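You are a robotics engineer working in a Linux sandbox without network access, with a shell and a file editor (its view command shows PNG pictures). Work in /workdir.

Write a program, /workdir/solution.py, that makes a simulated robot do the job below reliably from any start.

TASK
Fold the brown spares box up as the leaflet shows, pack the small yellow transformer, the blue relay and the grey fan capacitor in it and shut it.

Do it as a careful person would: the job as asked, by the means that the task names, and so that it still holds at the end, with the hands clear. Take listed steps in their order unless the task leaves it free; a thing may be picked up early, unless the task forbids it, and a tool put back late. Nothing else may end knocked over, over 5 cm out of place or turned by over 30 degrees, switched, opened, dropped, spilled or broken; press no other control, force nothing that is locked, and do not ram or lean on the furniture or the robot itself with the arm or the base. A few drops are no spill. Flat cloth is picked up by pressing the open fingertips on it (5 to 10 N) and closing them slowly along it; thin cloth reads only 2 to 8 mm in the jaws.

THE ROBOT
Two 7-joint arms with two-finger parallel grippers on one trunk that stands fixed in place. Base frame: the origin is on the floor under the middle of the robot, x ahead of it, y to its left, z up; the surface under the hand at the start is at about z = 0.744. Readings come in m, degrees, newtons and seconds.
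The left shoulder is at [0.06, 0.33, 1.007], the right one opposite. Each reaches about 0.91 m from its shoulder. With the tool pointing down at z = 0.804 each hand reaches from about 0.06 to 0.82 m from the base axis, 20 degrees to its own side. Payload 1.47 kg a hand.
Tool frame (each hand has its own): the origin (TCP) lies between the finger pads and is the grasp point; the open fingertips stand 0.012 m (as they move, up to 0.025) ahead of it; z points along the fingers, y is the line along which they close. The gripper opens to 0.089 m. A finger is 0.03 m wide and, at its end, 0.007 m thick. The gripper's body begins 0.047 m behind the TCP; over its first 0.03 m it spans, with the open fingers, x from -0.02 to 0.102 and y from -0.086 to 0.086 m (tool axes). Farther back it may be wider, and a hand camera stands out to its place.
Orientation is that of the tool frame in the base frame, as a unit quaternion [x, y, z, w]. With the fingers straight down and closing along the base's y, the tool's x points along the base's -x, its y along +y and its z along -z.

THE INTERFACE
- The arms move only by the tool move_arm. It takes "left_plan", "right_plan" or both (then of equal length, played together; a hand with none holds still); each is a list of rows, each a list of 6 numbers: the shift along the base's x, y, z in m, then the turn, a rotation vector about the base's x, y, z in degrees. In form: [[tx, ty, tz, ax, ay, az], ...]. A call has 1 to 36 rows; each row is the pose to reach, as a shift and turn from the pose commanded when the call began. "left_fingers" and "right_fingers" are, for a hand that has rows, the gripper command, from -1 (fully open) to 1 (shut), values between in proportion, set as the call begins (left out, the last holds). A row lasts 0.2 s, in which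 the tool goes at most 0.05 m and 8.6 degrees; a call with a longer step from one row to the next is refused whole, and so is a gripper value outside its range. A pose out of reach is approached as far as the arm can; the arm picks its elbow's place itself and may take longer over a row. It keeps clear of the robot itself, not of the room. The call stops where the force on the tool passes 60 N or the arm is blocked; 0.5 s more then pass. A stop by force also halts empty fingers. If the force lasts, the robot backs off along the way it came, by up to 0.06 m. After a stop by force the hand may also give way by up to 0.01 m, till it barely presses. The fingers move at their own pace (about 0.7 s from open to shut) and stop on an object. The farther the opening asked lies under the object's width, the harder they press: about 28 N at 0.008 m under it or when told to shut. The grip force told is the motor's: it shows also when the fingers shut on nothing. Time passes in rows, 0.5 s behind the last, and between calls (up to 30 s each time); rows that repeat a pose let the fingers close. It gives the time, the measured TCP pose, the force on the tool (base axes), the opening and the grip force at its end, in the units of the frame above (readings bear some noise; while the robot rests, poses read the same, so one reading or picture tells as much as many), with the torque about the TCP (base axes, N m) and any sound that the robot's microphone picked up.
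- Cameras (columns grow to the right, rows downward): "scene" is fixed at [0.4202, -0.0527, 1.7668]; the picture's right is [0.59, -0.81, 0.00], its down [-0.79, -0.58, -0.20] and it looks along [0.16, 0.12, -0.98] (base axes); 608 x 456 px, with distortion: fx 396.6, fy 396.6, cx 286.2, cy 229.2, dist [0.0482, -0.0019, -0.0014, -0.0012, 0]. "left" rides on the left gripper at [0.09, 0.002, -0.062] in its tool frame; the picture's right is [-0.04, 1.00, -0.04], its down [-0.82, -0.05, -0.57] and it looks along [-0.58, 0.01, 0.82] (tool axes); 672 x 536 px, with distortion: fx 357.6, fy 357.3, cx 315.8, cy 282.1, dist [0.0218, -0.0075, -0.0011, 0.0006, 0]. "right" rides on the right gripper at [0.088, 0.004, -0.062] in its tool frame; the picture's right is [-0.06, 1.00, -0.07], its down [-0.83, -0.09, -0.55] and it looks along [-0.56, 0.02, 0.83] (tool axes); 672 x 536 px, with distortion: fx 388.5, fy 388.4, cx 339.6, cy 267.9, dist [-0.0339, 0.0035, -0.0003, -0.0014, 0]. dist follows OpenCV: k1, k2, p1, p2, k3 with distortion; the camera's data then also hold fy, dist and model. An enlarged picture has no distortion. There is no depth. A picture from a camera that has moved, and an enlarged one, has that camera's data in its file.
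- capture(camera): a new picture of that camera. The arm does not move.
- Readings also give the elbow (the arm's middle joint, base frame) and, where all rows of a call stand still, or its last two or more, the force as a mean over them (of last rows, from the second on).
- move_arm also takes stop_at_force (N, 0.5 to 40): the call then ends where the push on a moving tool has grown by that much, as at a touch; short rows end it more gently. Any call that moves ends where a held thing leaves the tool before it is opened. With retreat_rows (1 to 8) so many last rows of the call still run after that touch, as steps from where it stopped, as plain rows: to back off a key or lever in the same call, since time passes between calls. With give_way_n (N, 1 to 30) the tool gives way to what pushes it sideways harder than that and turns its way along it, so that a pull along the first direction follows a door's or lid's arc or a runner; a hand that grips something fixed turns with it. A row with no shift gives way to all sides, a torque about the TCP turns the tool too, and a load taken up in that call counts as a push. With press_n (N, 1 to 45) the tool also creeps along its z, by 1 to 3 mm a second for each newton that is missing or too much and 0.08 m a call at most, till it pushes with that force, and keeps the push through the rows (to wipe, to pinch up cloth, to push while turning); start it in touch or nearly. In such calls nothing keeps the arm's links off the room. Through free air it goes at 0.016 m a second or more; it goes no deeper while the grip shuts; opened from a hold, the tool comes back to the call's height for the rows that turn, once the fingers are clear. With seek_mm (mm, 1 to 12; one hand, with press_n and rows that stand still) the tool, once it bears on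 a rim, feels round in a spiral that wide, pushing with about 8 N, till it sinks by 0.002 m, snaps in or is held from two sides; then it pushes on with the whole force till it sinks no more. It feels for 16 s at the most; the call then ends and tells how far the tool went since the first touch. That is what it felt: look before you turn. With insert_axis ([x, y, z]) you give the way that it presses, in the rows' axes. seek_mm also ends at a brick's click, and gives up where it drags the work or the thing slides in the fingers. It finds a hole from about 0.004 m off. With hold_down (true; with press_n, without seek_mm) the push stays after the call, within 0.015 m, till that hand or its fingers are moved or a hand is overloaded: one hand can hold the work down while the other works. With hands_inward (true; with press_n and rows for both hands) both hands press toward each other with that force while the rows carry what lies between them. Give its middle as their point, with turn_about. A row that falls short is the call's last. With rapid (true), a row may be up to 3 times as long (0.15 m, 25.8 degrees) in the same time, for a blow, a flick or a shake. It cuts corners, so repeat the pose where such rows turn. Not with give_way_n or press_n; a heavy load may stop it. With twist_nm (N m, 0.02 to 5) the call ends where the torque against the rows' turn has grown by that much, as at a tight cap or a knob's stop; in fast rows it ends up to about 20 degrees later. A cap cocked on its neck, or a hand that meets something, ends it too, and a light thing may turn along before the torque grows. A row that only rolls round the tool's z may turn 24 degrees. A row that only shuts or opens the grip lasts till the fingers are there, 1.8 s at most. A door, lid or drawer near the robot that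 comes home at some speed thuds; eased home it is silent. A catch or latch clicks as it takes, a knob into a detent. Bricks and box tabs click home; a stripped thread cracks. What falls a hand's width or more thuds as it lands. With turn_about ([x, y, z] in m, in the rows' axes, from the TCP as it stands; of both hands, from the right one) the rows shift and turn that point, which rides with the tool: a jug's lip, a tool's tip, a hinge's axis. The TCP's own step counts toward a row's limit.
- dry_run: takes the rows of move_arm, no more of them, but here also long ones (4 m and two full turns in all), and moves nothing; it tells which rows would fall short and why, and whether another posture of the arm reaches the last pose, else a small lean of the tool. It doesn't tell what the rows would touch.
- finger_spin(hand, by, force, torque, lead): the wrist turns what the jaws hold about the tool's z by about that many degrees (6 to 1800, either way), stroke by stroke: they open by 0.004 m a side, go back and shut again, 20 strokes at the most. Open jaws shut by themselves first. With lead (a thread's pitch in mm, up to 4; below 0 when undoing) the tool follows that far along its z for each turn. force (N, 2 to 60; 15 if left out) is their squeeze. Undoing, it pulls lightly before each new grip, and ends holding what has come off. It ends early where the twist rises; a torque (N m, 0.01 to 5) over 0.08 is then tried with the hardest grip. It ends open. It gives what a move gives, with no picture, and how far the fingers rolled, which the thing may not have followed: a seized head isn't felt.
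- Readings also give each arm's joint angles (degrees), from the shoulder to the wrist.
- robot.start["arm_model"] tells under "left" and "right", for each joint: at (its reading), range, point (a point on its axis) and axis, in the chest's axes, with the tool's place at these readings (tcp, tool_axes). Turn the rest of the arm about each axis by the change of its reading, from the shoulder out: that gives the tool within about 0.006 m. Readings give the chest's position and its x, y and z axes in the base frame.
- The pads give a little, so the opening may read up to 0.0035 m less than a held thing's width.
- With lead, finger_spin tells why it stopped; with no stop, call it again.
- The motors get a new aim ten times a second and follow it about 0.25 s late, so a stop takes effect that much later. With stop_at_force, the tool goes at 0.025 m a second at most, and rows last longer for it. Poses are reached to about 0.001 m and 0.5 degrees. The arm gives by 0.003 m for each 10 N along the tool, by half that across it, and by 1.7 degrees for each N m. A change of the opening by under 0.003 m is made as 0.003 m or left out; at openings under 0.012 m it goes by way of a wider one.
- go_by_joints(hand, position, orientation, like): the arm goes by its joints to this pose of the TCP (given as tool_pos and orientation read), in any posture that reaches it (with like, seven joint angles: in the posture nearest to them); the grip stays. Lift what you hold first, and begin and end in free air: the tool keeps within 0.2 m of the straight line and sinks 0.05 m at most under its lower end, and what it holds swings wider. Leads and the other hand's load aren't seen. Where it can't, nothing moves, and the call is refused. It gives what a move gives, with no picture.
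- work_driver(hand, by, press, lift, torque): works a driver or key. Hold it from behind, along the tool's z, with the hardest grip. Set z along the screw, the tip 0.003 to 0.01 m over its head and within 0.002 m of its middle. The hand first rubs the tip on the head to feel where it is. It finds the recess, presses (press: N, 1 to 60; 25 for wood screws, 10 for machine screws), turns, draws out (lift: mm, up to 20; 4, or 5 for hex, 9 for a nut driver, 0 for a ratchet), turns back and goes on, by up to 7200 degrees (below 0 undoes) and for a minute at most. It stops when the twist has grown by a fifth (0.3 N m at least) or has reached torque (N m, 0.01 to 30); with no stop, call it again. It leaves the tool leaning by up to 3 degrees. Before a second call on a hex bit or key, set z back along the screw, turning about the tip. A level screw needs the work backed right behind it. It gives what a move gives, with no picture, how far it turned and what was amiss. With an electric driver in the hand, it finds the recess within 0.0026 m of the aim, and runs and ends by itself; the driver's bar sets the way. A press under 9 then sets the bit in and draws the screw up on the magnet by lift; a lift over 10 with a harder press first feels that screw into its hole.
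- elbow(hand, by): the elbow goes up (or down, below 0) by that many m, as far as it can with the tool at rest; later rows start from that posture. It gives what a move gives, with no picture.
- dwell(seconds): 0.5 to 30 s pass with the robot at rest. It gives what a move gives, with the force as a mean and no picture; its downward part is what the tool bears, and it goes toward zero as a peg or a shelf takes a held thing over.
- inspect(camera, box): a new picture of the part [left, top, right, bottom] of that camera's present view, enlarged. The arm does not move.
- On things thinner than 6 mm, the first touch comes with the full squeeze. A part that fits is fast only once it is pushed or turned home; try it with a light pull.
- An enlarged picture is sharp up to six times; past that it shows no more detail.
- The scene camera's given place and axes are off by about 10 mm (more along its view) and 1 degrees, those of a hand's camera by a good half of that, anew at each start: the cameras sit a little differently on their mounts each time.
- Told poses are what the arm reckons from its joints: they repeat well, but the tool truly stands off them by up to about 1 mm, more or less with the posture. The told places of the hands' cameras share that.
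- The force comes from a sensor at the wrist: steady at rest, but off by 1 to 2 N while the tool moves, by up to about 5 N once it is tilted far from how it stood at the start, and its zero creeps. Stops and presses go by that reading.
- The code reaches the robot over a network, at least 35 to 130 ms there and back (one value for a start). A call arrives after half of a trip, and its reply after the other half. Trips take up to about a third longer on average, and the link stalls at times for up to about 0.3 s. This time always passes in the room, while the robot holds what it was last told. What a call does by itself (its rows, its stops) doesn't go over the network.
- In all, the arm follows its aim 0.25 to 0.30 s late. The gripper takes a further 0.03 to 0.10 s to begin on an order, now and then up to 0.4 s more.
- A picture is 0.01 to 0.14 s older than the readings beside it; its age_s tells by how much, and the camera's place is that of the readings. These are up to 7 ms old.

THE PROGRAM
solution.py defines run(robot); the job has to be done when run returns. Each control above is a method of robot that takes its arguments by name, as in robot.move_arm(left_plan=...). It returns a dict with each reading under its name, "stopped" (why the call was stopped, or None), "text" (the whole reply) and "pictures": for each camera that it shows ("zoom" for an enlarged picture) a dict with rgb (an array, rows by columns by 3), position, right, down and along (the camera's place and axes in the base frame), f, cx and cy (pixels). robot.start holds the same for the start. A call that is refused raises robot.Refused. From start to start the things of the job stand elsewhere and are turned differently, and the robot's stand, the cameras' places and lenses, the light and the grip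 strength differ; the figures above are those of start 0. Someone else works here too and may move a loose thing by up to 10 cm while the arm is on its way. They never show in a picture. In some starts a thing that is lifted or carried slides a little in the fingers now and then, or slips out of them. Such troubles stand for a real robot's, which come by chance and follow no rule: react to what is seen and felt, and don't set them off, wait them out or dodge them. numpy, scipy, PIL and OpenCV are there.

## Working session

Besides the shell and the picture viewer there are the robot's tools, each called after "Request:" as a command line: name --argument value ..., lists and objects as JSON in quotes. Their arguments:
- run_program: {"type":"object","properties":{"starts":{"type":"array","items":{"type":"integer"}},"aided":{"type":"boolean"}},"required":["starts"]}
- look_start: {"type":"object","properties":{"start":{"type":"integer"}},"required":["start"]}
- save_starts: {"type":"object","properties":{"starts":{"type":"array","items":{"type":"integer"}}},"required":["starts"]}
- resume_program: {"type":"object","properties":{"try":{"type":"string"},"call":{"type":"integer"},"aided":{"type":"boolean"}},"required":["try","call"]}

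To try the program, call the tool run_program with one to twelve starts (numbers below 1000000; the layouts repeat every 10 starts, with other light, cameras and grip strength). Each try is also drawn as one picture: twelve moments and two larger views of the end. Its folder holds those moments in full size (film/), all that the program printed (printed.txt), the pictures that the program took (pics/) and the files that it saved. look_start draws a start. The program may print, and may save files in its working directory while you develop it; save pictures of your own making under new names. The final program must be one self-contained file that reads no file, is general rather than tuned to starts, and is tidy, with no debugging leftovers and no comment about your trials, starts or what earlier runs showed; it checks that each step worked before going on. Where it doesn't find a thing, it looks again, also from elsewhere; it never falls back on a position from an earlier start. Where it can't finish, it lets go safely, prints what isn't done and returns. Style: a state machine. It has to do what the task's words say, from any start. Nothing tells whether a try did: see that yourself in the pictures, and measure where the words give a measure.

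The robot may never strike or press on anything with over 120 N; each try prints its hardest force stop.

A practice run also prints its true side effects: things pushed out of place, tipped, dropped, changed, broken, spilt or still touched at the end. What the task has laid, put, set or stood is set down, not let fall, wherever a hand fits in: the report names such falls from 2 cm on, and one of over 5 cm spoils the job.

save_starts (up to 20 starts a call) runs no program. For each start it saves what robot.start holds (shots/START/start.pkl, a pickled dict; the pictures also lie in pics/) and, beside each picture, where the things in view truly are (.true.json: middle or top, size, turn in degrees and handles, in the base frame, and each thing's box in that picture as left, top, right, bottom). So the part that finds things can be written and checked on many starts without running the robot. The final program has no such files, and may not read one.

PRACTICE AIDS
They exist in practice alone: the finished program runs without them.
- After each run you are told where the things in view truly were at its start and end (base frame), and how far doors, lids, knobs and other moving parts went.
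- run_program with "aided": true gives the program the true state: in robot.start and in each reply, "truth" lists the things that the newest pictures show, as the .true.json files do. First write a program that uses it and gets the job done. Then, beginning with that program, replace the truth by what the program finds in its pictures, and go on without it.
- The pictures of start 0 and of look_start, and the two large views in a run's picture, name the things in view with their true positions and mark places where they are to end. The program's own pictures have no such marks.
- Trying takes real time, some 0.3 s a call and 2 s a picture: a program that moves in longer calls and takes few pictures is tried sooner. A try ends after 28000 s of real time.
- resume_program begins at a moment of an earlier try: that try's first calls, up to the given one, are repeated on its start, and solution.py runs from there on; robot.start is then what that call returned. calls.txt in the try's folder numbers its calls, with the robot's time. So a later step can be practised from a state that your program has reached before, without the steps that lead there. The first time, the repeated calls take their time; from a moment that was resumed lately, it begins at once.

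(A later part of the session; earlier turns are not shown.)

```bash
cd /workdir; ls dev tmp | head -100; wc -l dev/*.py; cat dev/mk.sh; cat mkr.sh dev/mkr.sh 2>/dev/null
```

```text
dev:
a_motion.py
b.sh
b_model.py
brief.sh
c_sight.py
calls.py
d_job.py
data.py
dbg.py
dry.py
e1.py
e2.py
e2b.py
e3.py
e4.py
e5.py
e6.py
edges0.py
fold.py
fold_v1.py
joints.py
last.sh
ld.py
lib0.py
mk.sh
mkr.sh
mkt.sh
mont.py
motion.py
r.sh
r_dev.py
r_real.py
r_true.py
resume.py
s.py
shutlog.py
t_true.py
tips.py
tp.py
tp.sh
tt.py
tt.sh
tv.py
tz.py
vis0.py

tmp:
a.png
blank.png
blank_raw.png
d_job_058.py
e7.py
fing.png
lay.png
leaf.png
leaf.py
m.png
o4.txt
o6.txt
opt.py
q.py
reach.py
resume.py
sc0.png
sc1.png
   220 dev/a_motion.py
    99 dev/b_model.py
   303 dev/c_sight.py
     7 dev/calls.py
   768 dev/d_job.py
    33 dev/data.py
    76 dev/dbg.py
    42 dev/dry.py
    21 dev/e1.py
     9 dev/e2.py
    11 dev/e2b.py
    17 dev/e3.py
    11 dev/e4.py
     8 dev/e5.py
     9 dev/e6.py
    21 dev/edges0.py
   369 dev/fold.py
   369 dev/fold_v1.py
    10 dev/joints.py
    11 dev/ld.py
    75 dev/lib0.py
    11 dev/mont.py
   125 dev/motion.py
    30 dev/r_dev.py
    30 dev/r_real.py
     3 dev/r_true.py
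    22 dev/resume.py
    21 dev/s.py
    14 dev/shutlog.py
    28 dev/t_true.py
    14 dev/tips.py
    22 dev/tp.py
    29 dev/tt.py
     7 dev/tv.py
     7 dev/tz.py
    24 dev/vis0.py
  2876 total
#!/bin/bash
cd /workdir; cat "$@" > solution.py; python3 -m py_compile solution.py
#!/bin/bash
cd /workdir; dev/mk.sh dev/a_motion.py dev/b_model.py dev/c_sight.py dev/d_job.py dev/dbg.py dev/t_true.py dev/r_real.py dev/r_dev.py "$@"
```

```bash
cd /workdir; cat dev/d_job.py
```

```text
# ---------------------------------------------------------------- the job

ROUGH_TABLE = 0.744
LOOKOUTS = [(0.6, y, 0) for y in (0.18, 0.03, 0.3, -0.15)]

# Places of the box (x, y, yaw), reckoned from the table's front edge.
OVER_EDGE = (-0.01, 0.10, -90)
SIDEWAYS = (0.07, 0.08, 0)
PACKING = (0.11, 0.01, 0)
WING_PLACE = {"left": (0.13, 0.10, 72), "right": (0.09, 0.07, -90)}
WING_SWING = {"left": 72, "right": 30}
PARKING = [(x, y) for x in (0.09, 0.17) for y in (-0.44, -0.365, -0.29)]
CLEAR_OF_BOX = -0.26
BERTH = {"capacitor": (0.036, 0.005), "relay": (-0.034, 0.032), "transformer": (-0.034, -0.021)}

# On the flat blank: its middle, the best place for a pin, and for each direction of a push
# the hand that gives it and the distance of the pushed edge from the middle.
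MIDDLE = np.array([0.0, 0.055])
PIN = np.array([0.0, 0.135])
SHOVES = {-90: ("left", 0.2505), 180: ("left", 0.135), 0: ("left", 0.135), 90: ("right", 0.235)}

# Least angles at which the creases have to rest for the next step to work.
SIDE_UP, FRONT_EAR_IN, BACK_EAR_IN, WALL_RAISED, WING_IN, FLAP_IN = 85, 84, 88, 28, 91, 35
SET = 0.65  # share of a further bend that a crease keeps
HOLD = 4  # seconds for a crease to take its set
VISITS = 10


class Job:
    def __init__(self, robot):
        self.robot = robot
        self.arms = Arms(robot)
        self.sight = Sight(robot)
        self.lookouts = cycle(LOOKOUTS)
        self.box = None
        self.outcomes = ()
        self.bench = None
        self.parts = {}
        self.packed = set()
        self.bends = {}
        self.loaded = False
        self.locked = False

    # -- looking

    def view_pose(self, hand, target, aside, height):
        x, y = np.clip(target[0] - 0.04, 0.46, 0.6), -SIDE[hand] * aside
        lean = np.clip(np.degrees(np.arctan2(x + 0.04 - target[0], height + 0.1)) - 25, -45, 0)
        return np.array([x, target[1] + y, self.box.table + height]), attitude(0, lean, np.clip(70 * y, -11, 11))

    def hover(self, hands, target, aside, height=0.24):
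        self.arms.move({hand: [self.view_pose(hand, target, aside, height)] for hand in hands},
                       jaws=dict.fromkeys(hands, 0.0))
        for hand in hands:
            self.arms.straighten(hand)

    def make_room(self, hand):
        self.hover([hand], self.bench.point((0.11, 0.09, 0)), 0.38)

    def expect(self, *outcomes):
        """Names the angles at which the coming step may leave its creases; the next look measures them."""
        self.outcomes = outcomes

    def look(self):
        """Finds the box anew, from higher up if need be. With the tray finished, the lid matters more."""
        for aside, height, reach in ((0.16, 0.24, NEARBY), (0.2, 0.33, ANYWHERE), (0.13, 0.27, ANYWHERE)):
            target = self.box.frame.point((0, 0.05 if self.locked else 0, 0))
            self.hover(HANDS, target, aside, height)
            box = self.sight.track(self.box, [self.sight.shoot(hand) for hand in HANDS], self.outcomes, reach)
            self.box = box or self.box
            if box and np.linalg.norm(box.frame.origin - target) < 0.11:
                self.outcomes = ()
                return
        raise Trouble("the box is not to be seen")

    def on_bench(self, x, y, yaw):
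        return np.r_[self.bench.point((x, y, 0))[:2], self.bench.yaw + yaw]

    def lies_at(self, place, within=0.009):
        off = self.box.place - self.on_bench(*place)
        return abs(off[0]) < within and abs(off[1]) < 3 * within and abs(wrapped(off[2])) < 500 * within

    # -- holding and sliding the box

    def hold(self, hand, x, y, att, force=15):
        """Holds the base down with shut fingers."""
        def at(*heights):
            return [self.box.frame.touch((x, y, z), att, DOWN) for z in heights]

        self.arms.go(hand, at(0.13, 0.06), jaw=0.0)
        self.arms.approach(hand, at(0.012))
        self.arms.go(hand, at(0.007, CARD + 0.0005))
        self.arms.go(hand, at(CARD + 0.0005) * 5, press_n=force, hold_down=True, insert_axis=DOWN.tolist())
        before = self.box.place
        self.box = self.sight.track(self.box, [self.sight.shoot(OTHER[hand])]) or self.box
        if np.hypot(*(self.box.place - before)[:2]) > 0.012:
            raise Trouble("the box moved before it was held")

    def release(self, hand):
        arms = self.arms
        arms.go(hand, [moved(arms.aim[hand], 0.02 * UP)] * 2, step=0.008)
        arms.aim[hand] = arms.pose(hand)
        arms.shift(hand, 0.09 * UP)

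    def touch_down(self, hand, pose, depth):
        """Lowers the shut fingers from above. Tells whether they met something near the pose."""
        self.arms.go(hand, [moved(pose, -0.09 * pose[1][:, 2]), moved(pose, -0.04 * pose[1][:, 2])], jaw=0.0)
        self.arms.approach(hand, [moved(pose, 0.006 * UP)])
        return self.arms.go(hand, [moved(pose, depth * DOWN)], step=0.001, stop_at_force=2.5)

    def edge_pusher(self, hand, spot, heading):
        """Sets the shut fingers down beside the blank, narrow side first: the broad side would climb it.

        Gives their pose against the edge as the box goes along. Far out they lean, off the table they sink.
        """
        push, camera = turn("z", heading)[:, 0], 180 if heading > 0 else 0
        height = 0.0

        def pose(gap=0.0):
            tips = self.box.frame.point((*spot, 0) - FINGERTIP[0] * push)
            behind, far = self.bench.local(tips)[0], np.hypot(*(tips - SHOULDER[hand])[:2])
            lean = np.interp(behind, [0, 0.1], [0, 13]) + np.interp(far, [0.71, 0.81], [0, 20])
            att = turn("z", heading) @ attitude(camera, lean)
            z = height - np.interp(behind, [-0.035, -0.02], [0.005, 0])
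            return self.box.frame.touch((*spot, z) - gap * push, att, push)

        if self.touch_down(hand, pose(0.008), 0.003):
            height = self.arms.pose(hand)[0][2] - pose(0.008)[0][2]
        if height > 0.002:
            raise Trouble("the fingers did not come down beside the card")
        height += 0.0004
        self.arms.go(hand, [pose(0.008)])
        return pose

    def shove(self, by):
        """Pushes the blank at one edge, through its middle, as nearly along `by` as that edge allows."""
        x, y, _ = by @ self.box.frame.axes
        wanted = np.degrees(np.arctan2(y, x))
        heading = min(SHOVES, key=lambda h: abs(wrapped(wanted - h)))
        hand, distance = SHOVES[heading]
        slant = np.radians(np.clip(wrapped(wanted - heading), -12, 12))
        way = turn("z", heading + np.degrees(slant))[:, 0]
        self.make_room(OTHER[hand])
        pose = self.edge_pusher(hand, MIDDLE - way[:2] * distance / np.cos(slant), heading)
        poses, start = [], self.box.place
        for gone in sweep(0, way @ (x, y, 0), 0.01):
            self.box = self.box.at(start + gone * self.box.frame.axes @ way)
            poses.append(pose())
        self.arms.go(hand, poses)
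        self.arms.go(hand, [pose(0.006)])
        self.arms.retreat(hand, 0.1 * UP)

    def pivot(self, pin, angle):
        """Pins the blank down with one hand while the other pushes it round by a front ear."""
        arms, box, pusher = self.arms, self.box, "right" if angle < 0 else "left"
        holder, s = OTHER[pusher], SIDE[pusher]
        centre = box.frame.point((*pin, CARD))
        pose = self.edge_pusher(pusher, (s * 0.1335, -0.093), 90 + 90 * s)
        if not self.touch_down(holder, box.frame.tool((*pin, CARD), attitude(90)), 0.002):
            raise Trouble("the fingers did not meet the card")
        p, r = moved(arms.aim[holder], 0.002 * DOWN)
        ways = {holder: [(p, r)], pusher: [pose(0.004)]}
        for a in sweep(0, angle, 2.5):
            self.box = box.at((*(centre + turn("z", a) @ (box.frame.origin - centre))[:2], box.place[2] + a))
            ways[holder].append((centre + turn("z", a) @ (p - centre), turn("z", a) @ r))
            ways[pusher].append(pose(-0.002))
        arms.move(ways)
        arms.go(pusher, [pose(0.006), moved(pose(0.006), 0.1 * UP)])
        self.release(holder)

    def slide_tray(self, place):
        """Slides the box along by its upright left side."""
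        def pose(box):
            return box.bent({"left side": 90}).panel("left side").tool((0, 0.026, 0), EDGE_ON, CARD)

        start, change = self.box.place, self.on_bench(*place) - self.box.place
        self.make_room("right")
        self.arms.go("left", [moved(pose(self.box), z * UP) for z in (0.1, 0.045)], jaw=0.04)
        self.arms.approach("left", [pose(self.box)])
        self.grip_card("left")
        way = [self.box.at(start + change * (t * t, t, t)) for t in np.linspace(0, 1, 16)]
        self.arms.go("left", [pose(box) for box in way], step=0.015, angle=4)
        self.box = way[-1]
        self.arms.let_go("left", 0.03, 0.08)

    # -- folding the tray

    def overbend(self, crease, first, wanted, most):
        """How far to bend a crease: further each time, by what it has sprung back too much."""
        more = (wanted - self.box.angle[crease]) / SET
        self.bends[crease] = min(most, self.bends[crease] + min(more, 15)) if crease in self.bends else first
        return self.bends[crease]

    def fold_side(self, hand):
        """Lifts the overhanging side from below and bends it over the base."""
        s, name = SIDE[hand], hand + " side"
        self.hold(OTHER[hand], -s * 0.01, 0.04, attitude(90, -s * 8))
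        self.expect({name: 91, hand + " front ear": -38, hand + " back ear": -38})
        bend = self.overbend(name, 172, 93, 184)
        box, att = self.box, attitude(90 + 90 * s, s * 55)

        def pose(angle):
            spot, push = box.bent({name: angle}).outside(name, s * 0.045, np.interp(angle, [-10, 30], [0.043, 0.038]))
            return box.frame.touch(spot, att, push)

        def beside(x, z):
            return box.frame.touch((s * x, -0.045, z), att, UP)

        self.arms.go(hand, [beside(0.17, 0.1), beside(0.17, -0.006), beside(0.15, -0.008), beside(0.135, -0.008)])
        self.arms.go(hand, [pose(a) for a in sweep(-10, bend, 6)])
        self.robot.dwell(seconds=HOLD)
        self.arms.go(hand, [pose(a) for a in sweep(bend, 50, 12)] + [beside(0.17, 0.1)])
        self.release(OTHER[hand])

    def fold_ears(self, hand, names):
        """Sweeps the ears in. That pushes their side outward, so it is set upright again."""
        s, side = SIDE[hand], hand + " side"
        self.hold(OTHER[hand], -s * 0.03, 0.035, attitude(90, -s * 14), 12)
        self.expect({name: 92 if "back" in name else 89 for name in names})
        box, att = self.box.bent({side: 90}), attitude(90 - 90 * s, s * 8)

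        def pose(name, angle):
            height = np.copysign(0.022, PANELS[name].outline[0, 0])
            spot, push = box.bent({name: angle}).outside(name, height, 0.038)
            return box.frame.bear(spot, att, push)

        def beside(x, z):
            return box.frame.touch((s * x, 0, z), att, (-s, 0, 0))

        for name in names:
            first = min(box.angle[name] - 22, 30)
            bend = self.overbend(name, 162 if "back" in name else 158, 94, 176)
            self.arms.go(hand, [moved(pose(name, first), 0.07 * UP), moved(pose(name, first), 0.035 * UP)])
            self.arms.approach(hand, [pose(name, first)])
            self.arms.go(hand, [pose(name, a) for a in sweep(first, bend, 10)])
            self.robot.dwell(seconds=HOLD)
            self.arms.go(hand, [pose(name, a) for a in sweep(bend, 55, 15)] + [moved(pose(name, 55), 0.07 * UP)])
        self.arms.go(hand, [beside(0.125, 0.09), beside(0.125, 0.035), beside(0.1, 0.035)])
        self.arms.go(hand, [beside(0.08, 0.035)], step=0.003, stop_at_force=3)
        self.arms.go(hand, [beside(0.11, 0.035), beside(0.11, 0.1)])
        self.release(OTHER[hand])

    def raise_front(self):
        """Lifts the overhanging front wall by its end."""
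        self.hold("left", 0.0, 0.035, attitude(90, -8))
        self.expect({"front": 47})
        box, att = self.box, attitude(180, 60)

        def pose(angle, x=0.075):
            spot, _ = box.bent({"front": angle}).outside("front", -x, 0.036)
            return box.frame.touch(spot + 0.007 * DOWN, att, (0, 0.5, 1))

        above = box.frame.tool((0.14, -0.125, 0.1), att)
        self.arms.go("right", [above, pose(-15, 0.13), pose(-15)])
        self.arms.go("right", [pose(a) for a in sweep(-15, 96, 7)])
        self.robot.dwell(seconds=HOLD)
        self.arms.go("right", [pose(a) for a in sweep(92, 25, 12)] + [pose(25, 0.13), above])
        self.release("left")

    def on_inner_wall(self, front, curl, reach):
        return self.box.bent({"front": front, "inner": curl}).outside("inner", 0, reach)

    def start_curl(self):
        """Stands the front wall against the ears and bends the inner wall level over them."""
        def pose(front, curl, back=0.0, up=0.0):
            point, push = self.on_inner_wall(front, curl, 0.03)
            return self.box.frame.touch(point + [0, -back, up], attitude(0, 0, -55 + curl / 3), push)

        self.hold("left", 0, 0.048, attitude(90, 0, 18))
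        self.expect({"front": 52, "inner": 41})
        self.arms.go("right", [pose(25, 0, 0.035, 0.09), pose(25, 0, 0.035), pose(25, 0)])
        way = [pose(a, np.interp(a, [50, 90], [0, 50])) for a in sweep(25, 90, 6)]
        way += [pose(90, curl) for curl in sweep(55, 92, 6)]
        self.arms.go("right", way)
        self.robot.dwell(seconds=HOLD)
        self.arms.go("right", way[:4:-2] + [pose(45, 30, 0.025), pose(45, 30, 0.04, 0.06)])
        self.release("left")

    def roll_front(self):
        """Curls the inner wall down over the ears and squeezes it against the front wall."""
        def jaw(curl):
            return 0.0095 + 0.066 * np.cos(np.radians(max(curl, 90) / 2))

        def wrap(front, curl, back=0.0):
            point, push = self.on_inner_wall(front, curl, 0.033)
            att = attitude(0, 0, -min(45, 180 - front - curl / 2))
            return self.box.frame.tool(point - back * push, att, jaw(curl), finger=-1)

        def squeeze(gap, lean):
            return self.box.frame.tool((0, -HALF_Y - CARD / 2, 0.012), attitude(0, 0, lean), gap, finger=1)

        arms, first = self.arms, (self.box.angle["front"] - 7, self.box.angle["inner"] - 12)
        upright = 90, max(65, first[1])
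        self.hold("left", 0, 0.048, attitude(90, 0, 18))
        self.expect({"front": 90, "inner": 179}, {"front": 52, "inner": 105})
        arms.go("right", [moved(wrap(*first, 0.035), 0.06 * UP), wrap(*first, 0.035)], jaw=jaw(first[1]))
        arms.go("right", [wrap(*a) for a in np.linspace(first, upright, 10)], step=0.01)
        for curl in sweep(upright[1], 135, 15):
            arms.go("right", [wrap(90, curl + 15)] * 3, jaw=jaw(curl), step=0.004, angle=4)
        # The tabs scrape over the base. Rocking the shut jaws outward draws the inner wall up off it.
        gap = 0.024
        for _ in range(6):
            arms.go("right", [squeeze(gap, 0)] * 3, jaw=gap + 0.006, angle=4)
< truncated lines 306-447 >
...me]
                place = seen[name].frame.origin
        self.parts.pop(name, None)
        raise Trouble(f"the {name} is not to be seen")

    def crowding(self, part, points):
        """How many of the points lie in a wall of the tray or in a part other than this one."""
        local = self.box.frame.local(points)
        outside = (np.abs(local[:, :2]) - (HALF_X, HALF_Y)).max(axis=1)
        hit = (-0.011 < outside) & (outside < 0.005) & (local[:, 2] < WALL_HEIGHT) & self.locked
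        for other in self.parts.values():
            if other is not part:
                hit |= (np.abs(other.frame.local(points)) < other.size * (0.5, 0.5, 1) + (PINS, 0.003, 0)).all(axis=1)
        return hit.sum()

    def choose_grip(self, part):
        """The most upright and central grip that is in reach and has room for the fingers."""
        grips = []
        for quarter, lean, aside, play in product(range(4), (0, 10, -10, -20, -30, -38, -45), (0, -0.008, 0.008),
                                                  (0.022, 0.012)):
            heading, width = turn("z", 90 * quarter), part.size[0] + PINS if quarter % 2 else part.size[1]
            tips = heading @ (aside, 0, 0.006 + FINGERTIP[0] * abs(np.sin(np.radians(lean))))
            grip = Grip(tips, heading @ attitude(0, lean), width)
            pose, azimuth = part.frame.tool(*grip), abs(wrapped(part.frame.yaw + 90 * quarter))
            if azimuth < 135 and spare_reach("right", pose) > 0.015:
                cost = abs(lean) + 25 * (quarter % 2) + azimuth / 20 + 1000 * (abs(aside) - play)
                grips.append((cost + 20 * self.crowding(part, Frame(*pose).point(fingers(width + play))), grip, play))
        if not grips:
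            raise Trouble("a part lies out of reach")
        return min(grips, key=lambda grip: grip[0])[1:]

    def pick(self, part):
        arms = self.arms
        grip, play = self.choose_grip(part)
        pose = part.frame.tool(*grip)
        arms.straighten("right")
        arms.go("right", [moved(pose, 0.07 * UP - 0.04 * pose[1][:, 2]), moved(pose, 0.055 * UP)], jaw=grip.width + play)
        arms.approach("right", [pose])
        arms.set_jaw("right", 0)
        if not 0.015 < arms.opening("right") < grip.width + 0.012:
            arms.set_jaw("right", grip.width + play)
            raise Trouble("the fingers did not close on the part")
        self.loaded = True
        return grip

    def transfer(self, name, goal):
        """Carries a part low, rising only near the tray, and sets it down by touch on the frame `goal`."""
        arms, part = self.arms, self.parts[name]
        grip = self.pick(part)
        if (goal.axes @ grip.attitude)[0, 0] < 0:
            goal = goal.child((0, 0, 0), turn("z", 180))
        (start, _), down = arms.aim["right"], goal.tool(*grip)
        way = []
        for share in np.linspace(0, 1, 13):
            spot = start + share * (down[0] - start)
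            near = self.locked and np.abs(self.box.frame.local(spot)[:2]).max() < 0.155
            turned = turn("z", (1 - share) * (Frame(*arms.aim["right"]).yaw - Frame(*down).yaw))
            way.append((spot + (0.06 if near else 0.03) * UP, turned @ down[1]))
        arms.go("right", way[:1], step=0.015, carrying=True)
        arms.go("right", way[1:] + [moved(down, 0.03 * UP)], step=0.025, angle=6, carrying=True)
        if not arms.go("right", [moved(down, 0.012 * DOWN)], step=0.003, stop_at_force=3, carrying=True):
            raise Trouble("the part did not come to rest")
        arms.set_jaw("right", arms.opening("right") + 0.009)
        self.loaded = False
        self.parts[name] = Part(goal, part.size)
        arms.retreat("right", 0.08 * UP)

    def in_box(self, part):
        """Whether the part lies inside, clear of where the wings and the flap will come."""
        corners = part.frame.point([part.size * (i, j, 0) for i in (-0.5, 0.5) for j in (-0.5, 0.5)])
        return np.all(np.abs(self.box.frame.local(corners)[:, :2]) < (0.07, 0.057))

    # -- shutting

    def shut_lid(self):
        """The left hand brings the lid over, then backs the box while the right tucks the flap in.

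        The right fingers stand astride the lid's front edge: one bends the flap, one holds the lid down.
        """
        arms, box, jaw, lever = self.arms, self.box, 0.045, 0.024
        back, lid, flap = (box.angle[name] for name in ("back", "lid", "flap"))

        def front(y, z):
            return box.frame.touch((0, y, z), attitude(0, 0, -58), (0, 1, 0))

        def behind(y, z):
            return box.frame.touch((0, y, z), attitude(0, 0, 40), (0, -1, 0))

        def on_top(z, lean):
            return box.frame.tool((0, -0.03, z), attitude(0, 0, lean), jaw, finger=-1)

        def push(back, lid):
            reach = np.interp(back + lid, [45, 120], [0.125, 0.07])
            spot, way = box.bent({"back": back, "lid": lid}).outside("lid", 0, reach)
            return box.frame.bear(spot, attitude(0, -10, np.interp(back + lid, [35, 90], [65, 58])), way)

        def tuck(lid, flap, more=0.0):
            bent = box.bent({"back": 90, "lid": lid, "flap": flap})
            _, along, across = turn("x", flap) @ (0, lever, 0)
            on_flap, _ = bent.outside("flap", 0, lever)
            on_lid, _ = bent.outside("lid", 0, LID_LENGTH + along - np.sqrt(jaw ** 2 - across ** 2))
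            _, y, z = on_lid - on_flap
            return box.frame.tool(on_flap + (0, more, 0), attitude(0, 0, -np.degrees(np.arctan2(z, y))), jaw, finger=1)

        self.expect({"back": 88, "lid": 92, "flap": 87}, {"back": 50, "lid": 44, "flap": 60}, {"back": 45, "lid": 20})
        arms.go("right", [front(-0.1, 0.13), front(-0.1, 0.042), front(-0.078, 0.042)], step=0.025)
        first = push(back - 13, lid)
        wide = moved(first, box.frame.axes @ (0, 0.03, 0))
        arms.go("left", [moved(wide, 0.13 * UP), wide, first])
        arms.go("left", [push(a, lid) for a in sweep(back - 13, 90, 5)] + [push(90, a) for a in sweep(lid, 62, 5)])
        arms.go("right", [front(-0.13, 0.05), front(-0.13, 0.16)])
        arms.go("right", [moved(tuck(62, flap), 0.06 * UP)], jaw=jaw)
        arms.go("right", [tuck(62, flap + 5)], step=0.015)
        arms.go("left", [behind(0.06, 0.1), behind(0.11, 0.08), behind(0.11, 0.04), behind(0.077, 0.04)], step=0.02)
        arms.go("right", [tuck(*a) for a in np.linspace((62, flap + 5), (66, 96), 8)])
        give = (arms.give("left") - arms.give("right")) @ box.frame.axes[:, 1]
        more = np.clip(give + 0.001, 0.002, 0.007)
        arms.go("right", [tuck(69, 103, more), tuck(73, 103, more), tuck(78, 100, more)], step=0.003)
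        blocked = arms.go("right", [on_top(0.072, -19), on_top(WALL_HEIGHT - 0.001, 2)], stop_at_force=10)
        self.robot.dwell(seconds=0.5 if blocked else HOLD)
        arms.go("right", [on_top(0.11, 0), front(-0.11, 0.15)], step=0.008)
        arms.go("left", [behind(0.13, 0.04), behind(0.17, 0.2)], step=0.01)

    # -- the states

    def survey(self):
        """find the blank and the table"""
        arms = self.arms
        views = []
        if arms.aim["left"][1][0, 0] < 0:
            views = [self.sight.shoot(hand) for hand in HANDS]
            via = {hand: -s * np.copysign(90, arms.reading[hand + "_joint angles"][6]) for hand, s in SIDE.items()}
            arms.move({hand: [(np.array([0.46, -s * 0.24, 1.0]), attitude(a)) for a in (via[hand], 0)]
                       for hand, s in SIDE.items()})
        self.box = Box(next(self.lookouts), ROUGH_TABLE)
        self.hover(HANDS, self.box.place, 0.2)
        views += [self.sight.shoot(hand) for hand in HANDS]
        self.box = self.sight.locate(self.box, views[-2:], ANYWHERE)
        arms.move({"left": [(np.array([0.55, self.box.place[1] + 0.17, 0.96]), attitude(65, -10))],
                   "right": [(np.array([0.55, min(self.box.place[1], 0.2) - 0.2, 0.96]), attitude(-55, -10))]})
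        views += [self.sight.shoot(hand) for hand in HANDS]
        self.box = self.sight.calibrate(views, self.box)
        spot = self.box.frame.tool((-0.02, 0.03, CARD), self.box.frame.axes.T @ UPRIGHT)
        arms.go("left", [moved(spot, 0.08 * UP), moved(spot, 0.02 * UP)])
        if not arms.go("left", [moved(spot, 0.02 * DOWN)], step=0.002, stop_at_force=4):
            raise Trouble("the fingers did not meet the card")
        table = arms.fingertips("left")[2] - CARD
        arms.shift("left", 0.08 * UP)
        self.box = self.sight.calibrate(views, Box(self.box.place, table))
        self.bench = self.sight.find_bench(views[-4:], self.box)
        return self.clear

    def clear(self):
        """set the parts aside"""
        self.make_room("left")
        for name in BERTH:
            if name not in self.parts:
                self.find(name)
        sideways = {name: self.bench.local(part.frame.origin)[1] for name, part in self.parts.items()}
        in_the_way = [name for name in BERTH if sideways[name] > CLEAR_OF_BOX]
        if not in_the_way:
            return self.sides
        name = min(in_the_way, key=sideways.get)
        part = self.find(name)
        others = [other.frame.origin for other in self.parts.values() if other is not part]
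        spots = [self.bench.point((x, y, 0)) for x, y in PARKING]
        spot = max(spots, key=lambda p: min([0.065] + [np.linalg.norm(p - other) for other in others]))
        self.transfer(name, Frame(spot, self.bench.axes))
        self.find(name)
        return self.clear

    def to_edge(self):
        """Moves the blank a step towards hanging over the table's edge, front wall first."""
        frame, goal = self.box.frame, self.box.at(self.on_bench(*OVER_EDGE)).frame
        angle = wrapped(goal.yaw - frame.yaw)
        # The one point of the blank that already lies where it has to end.
        pole = np.linalg.lstsq(np.eye(2) - turn("z", angle)[:2, :2], frame.local(goal.origin)[:2])[0]
        if np.all(np.abs(pole - PIN) < 0.06):
            self.pivot(pole, angle)
        elif abs(angle) > 30:
            self.shove(goal.point((*PIN, 0)) - frame.point((*PIN, 0)))
        else:
            self.pivot(PIN, angle + 45)

    def sides(self):
        """fold the sides up"""
        self.look()
        low = [hand for hand in HANDS if self.box.angle[hand + " side"] < SIDE_UP]
        if not low:
            return self.ears
        if self.bends or self.lies_at(OVER_EDGE):
            self.fold_side(low[0])
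        else:
            self.to_edge()
        return self.sides

    def ears(self):
        """fold the ears in"""
        self.look()
        for hand in HANDS:
            wanted = {hand + " front ear": FRONT_EAR_IN, hand + " back ear": BACK_EAR_IN}
            names = [name for name, angle in wanted.items() if self.box.angle[name] < angle]
            if names:
                self.fold_ears(hand, names)
                return self.ears
        return self.front_wall

    def front_wall(self):
        """raise the front wall"""
        self.look()
        if self.box.angle["front"] > WALL_RAISED:
            return self.roll
        self.raise_front()
        return self.front_wall

    def roll(self):
        """roll the inner wall over and lock its tabs"""
        self.look()
        if self.box.angle["front"] > 80 and self.box.angle["inner"] > 165:
            if self.locked:
                return self.back_wall
            self.lock_tabs()
        elif not self.lies_at(SIDEWAYS):
            self.slide_tray(SIDEWAYS)
        elif self.box.angle["inner"] < 25:
            self.start_curl()
        else:
            self.locked = False
            self.roll_front()
        return self.roll

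    def back_wall(self):
        """raise the back wall"""
        self.look()
        if self.box.angle["back"] > WALL_RAISED:
            return self.wings
        if self.bench.local(self.box.panel("lid").point((-0.106, 0.108, 0)))[0] < -0.024:
            self.raise_back()
        else:
            self.slide_tray(SIDEWAYS)
        return self.back_wall

    def wings(self):
        """fold the lid's wings in"""
        self.look()
        flat = [side for side in HANDS[::-1] if self.box.angle[side + " wing"] < WING_IN]
        if not flat:
            return self.flap
        self.take_lid()
        self.expect({"back": 41, **{side + " wing": 96 for side in flat}})
        for side in flat:
            self.fold_wing(side)
        self.carry(PACKING)
        self.arms.go("left", self.lid_way()[::-1])
        self.arms.let_go("left", 0.03, 0.08)
        self.arms.shift("left", 0.06 * UP)
        return self.wings

    def flap(self):
        """fold the lid's flap in"""
        self.look()
        if self.box.angle["flap"] > FLAP_IN:
            return self.pack
        self.fold_flap()
        return self.flap

    def pack(self):
        """pack the parts"""
        self.look()
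        self.make_room("left")
        for name, berth in BERTH.items():
            if not self.in_box(self.find(name)) or name not in self.packed:
                self.packed.discard(name)
                self.transfer(name, self.box.frame.child((*berth, CARD), np.eye(3)))
                self.packed.add(name)
                return self.pack
        return self.shut

    def shut(self):
        """shut the lid"""
        self.look()
        if self.box.angle["back"] + self.box.angle["lid"] > 176:
            return None
        self.shut_lid()
        return self.shut

    # -- the machine

    def withdraw(self):
        """Sets down what is held, lets go and lifts both hands clear."""
        arms = self.arms
        if self.loaded and arms.reading["right_finger_force"] > 5:
            arms.shift("right", 0.1 * DOWN, stop_at_force=3)
        self.loaded = False
        for hand in HANDS[::-1]:
            if arms.opening(hand) > 0.001:
                arms.set_jaw(hand, min(arms.opening(hand) + 0.02, JAW_MAX))
            if arms.fingertips(hand)[2] < self.box.table + 0.2:
                arms.retreat(hand, -0.07 * arms.aim[hand][1][:, 2])
                arms.retreat(hand, (self.box.table + 0.22 - arms.aim[hand][0][2]) * UP)
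            arms.straighten(hand)

    def run(self, state=None):
        steps = [self.survey, self.clear, self.sides, self.ears, self.front_wall, self.roll,
                 self.back_wall, self.wings, self.flap, self.pack, self.shut]
        state, visits = state or steps[0], Counter()
        while state and visits[state] < VISITS:
            visits[state] += 1
            try:
                state = state()
            except (Trouble, self.robot.Refused) as trouble:
                print(f"While trying to {state.__doc__}: {trouble}")
                try:
                    self.withdraw()
                except (Trouble, self.robot.Refused) as trouble:
                    print(f"While withdrawing: {trouble}")
        if state:
            print("Not done: " + "; ".join(step.__doc__ for step in steps[steps.index(state):]))


def run(robot):
    Job(robot).run()
```

```bash
cd /workdir; sed -n 300,450p dev/d_job.py
```

```text
        for curl in sweep(upright[1], 135, 15):
            arms.go("right", [wrap(90, curl + 15)] * 3, jaw=jaw(curl), step=0.004, angle=4)
        # The tabs scrape over the base. Rocking the shut jaws outward draws the inner wall up off it.
        gap = 0.024
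        for _ in range(6):
            arms.go("right", [squeeze(gap, 0)] * 3, jaw=gap + 0.006, angle=4)
            arms.set_jaw("right", 0)
            arms.go("right", [squeeze(0.016, -12)] * 3 + [squeeze(0.0095, 0)] * 3, angle=2)
            gap = arms.opening("right")
            if gap < 0.011:
                break
        self.release("left")
        self.robot.dwell(seconds=HOLD)
        squeezed = 0.006 < arms.opening("right") < 0.011
        arms.let_go("right", 0.06, 0.07)
        if not squeezed:
            raise Trouble("the inner wall did not come down against the front wall")

    def lock_tabs(self):
        """Presses the rolled wall down over each tab, so that it clicks into its slot."""
        pressed = []
        for x in (-0.047, 0.047):
            top = self.box.frame.tool((x, -0.070, WALL_HEIGHT), UPRIGHT)
            self.arms.go("right", [moved(top, 0.04 * UP), moved(top, 0.01 * UP)], step=0.025)
            pressed.append(self.arms.go("right", [moved(top, 0.016 * DOWN)], step=0.002, stop_at_force=14))
            self.arms.go("right", [moved(top, 0.04 * UP)])
        self.locked = all(pressed)

    def raise_back(self):
        """Lifts the back wall and the lid by the overhanging wing."""
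        self.hold("right", 0.0, -0.005, attitude(0, 0, -8))
        self.expect({"back": 41})
        box, att = self.box, turn("z", 20) @ attitude(0, -8, 55)

        def pose(angle, out=0.0):
            spot, push = box.bent({"back": angle}).outside("lid", -0.106, 0.108)
            return box.frame.touch(spot + out * np.array([-0.35, 1, 0]), att, push)

        self.arms.go("left", [moved(pose(-4, 0.035), 0.1 * UP), moved(pose(-4, 0.035), 0.03 * UP)])
        self.arms.approach("left", [pose(-4, 0.035), pose(-4)])
        self.arms.go("left", [pose(a) for a in sweep(-4, 97, 4)])
        self.robot.dwell(seconds=HOLD)
        self.arms.go("left", [pose(a) for a in sweep(97, 30, 6)] + [pose(30, 0.1), moved(pose(30, 0.1), 0.14 * UP)])
        self.release("right")

    # -- folding the lid's panels

    def lid_grip(self, back=82, lid=8, depth=0.02):
        panel = self.box.bent({"back": back, "lid": lid}).panel("lid")
        return panel.tool((0, LID_LENGTH - depth, 0), EDGE_ON, CARD)

    def grip_card(self, hand):
        self.arms.set_jaw(hand, 0)
        if not 0.001 < self.arms.opening(hand) < 0.006:
            raise Trouble(f"the {hand} hand did not get hold of the card")

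    def lid_way(self):
        """Poses of the hand that holds the lid, from where the lid rests to upright."""
        return [self.lid_grip(*a) for a in np.linspace((self.box.angle["back"], self.box.angle["lid"]), (82, 8), 9)]

    def take_lid(self):
        rest = self.box.angle["back"], self.box.angle["lid"]
        self.make_room("right")
        outside = self.lid_grip(*rest, -0.06)
        self.arms.go("left", [moved(outside, 0.06 * UP), outside], jaw=0.05)
        self.arms.approach("left", [self.lid_grip(*rest)])
        self.grip_card("left")
        self.arms.go("left", self.lid_way())

    def carry(self, place):
        """Slides the box along by its lid. The yaw is there to suit the wrists, so it is the robot's own."""
        way = []
        for between in np.linspace(self.box.place, self.on_bench(*place) - (0, 0, self.bench.yaw), 16):
            self.box = self.box.at(between)
            way.append(self.lid_grip())
        self.arms.go("left", way, step=0.02, angle=6)

    def fold_wing(self, side):
        """Breaks the crease by turning the gripped wing, then pinches the wing towards the lid."""
        arms, s, name, swing = self.arms, SIDE[side], side + " wing", WING_SWING[side]
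        gap = CARD + 0.0395 * np.sin(np.radians(self.overbend(name, 166, 97, 176)))
        self.carry(WING_PLACE[side])
        upright = self.box.bent({"back": 82, "lid": 8})
        crease = upright.bent({name: 0}).panel(name).child((-s * 0.082, 0, 0), np.eye(3))
        att = EDGE_ON @ turn("z", 90 + 90 * s)
        held = arms.aim["left"]
        grip, away = (crease.tool((0, y, 0), att, CARD) for y in (0.01, 0.065))

        def about(pose, angle):
            return crease.origin + turn("z", angle) @ (pose[0] - crease.origin), turn("z", angle) @ pose[1]

        def twist(pose, first, last):
            shares = sweep(first, last, 0.07)
            arms.move({"left": [about(held, s * swing * t) for t in shares],
                       "right": [about(pose, s * (swing - 95) * t) for t in shares]})

        def pad(angle, reach=0.03):
            return crease.tool(turn("x", angle) @ (0, reach, -CARD / 2), att, 0.04, finger=-s)

        arms.go("right", [away], jaw=0.04)
        arms.approach("right", [grip])
        self.grip_card("right")
        twist(grip, 0, 1)
        self.robot.dwell(seconds=HOLD)
        twist(grip, 1, 0.55)
        arms.let_go("right", 0.04, 0.055)
        twist(away, 0.55, 0)
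        arms.go("right", [pad(25, 0.05)] + [pad(a) for a in sweep(35, 135, 8)] + [pad(140, 0.033)])
        arms.set_jaw("right", 0.022)
        arms.go("right", [crease.tool((0, -0.04, (gap - CARD) / 2), att, gap)])
        arms.set_jaw("right", gap)
        self.robot.dwell(seconds=HOLD)
        arms.let_go("right", JAW_MAX, 0.09)
        self.make_room("right")

    def fold_flap(self):
        """Creases the flap no further than needed: its spring is what keeps the lid shut."""
        def pose(angle, reach=0.01):
            return self.box.bent({"flap": angle}).panel("flap").tool((-0.02, reach, 0), EDGE_ON, CARD)

        now = self.box.angle["flap"]
        self.make_room("right")
        self.arms.go("left", [moved(pose(now, 0.06), 0.06 * UP), pose(now, 0.06)], jaw=0.05)
        self.arms.approach("left", [pose(now)])
        self.grip_card("left")
        self.expect({"flap": 55})
        self.arms.go("left", [pose(a) for a in sweep(now, 98, 6)])
        self.robot.dwell(seconds=HOLD)
        self.arms.go("left", [pose(a) for a in sweep(98, 55, 6)])
        self.arms.let_go("left", 0.05, 0.08)

    # -- handling the parts

    def find(self, name):
        """Looks for a part where it was last seen, then over the rest of the table, and notes the others."""
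        places = [self.bench.point((x, y, 0)) for y in (-0.1, 0.05, -0.36, 0.14) for x in (0.15, 0.29)]
        for place in ([self.parts[name].frame.origin] if name in self.parts else []) + places:
            for _ in range(3):
                views = []
                for aside in (0.1, -0.03):
                    self.arms.go("right", [self.view_pose("right", place, aside, 0.21)], jaw=JAW_MAX)
                    views.append(self.sight.shoot("right"))
                seen = {other: part for other in BERTH if (part := self.sight.find_part(other, views, self.bench))}
                self.parts.update(seen)
                if name not in seen:
                    break
                if np.linalg.norm(seen[name].frame.origin - place) < 0.05:
                    return seen[name]
                place = seen[name].frame.origin
        self.parts.pop(name, None)
        raise Trouble(f"the {name} is not to be seen")
```

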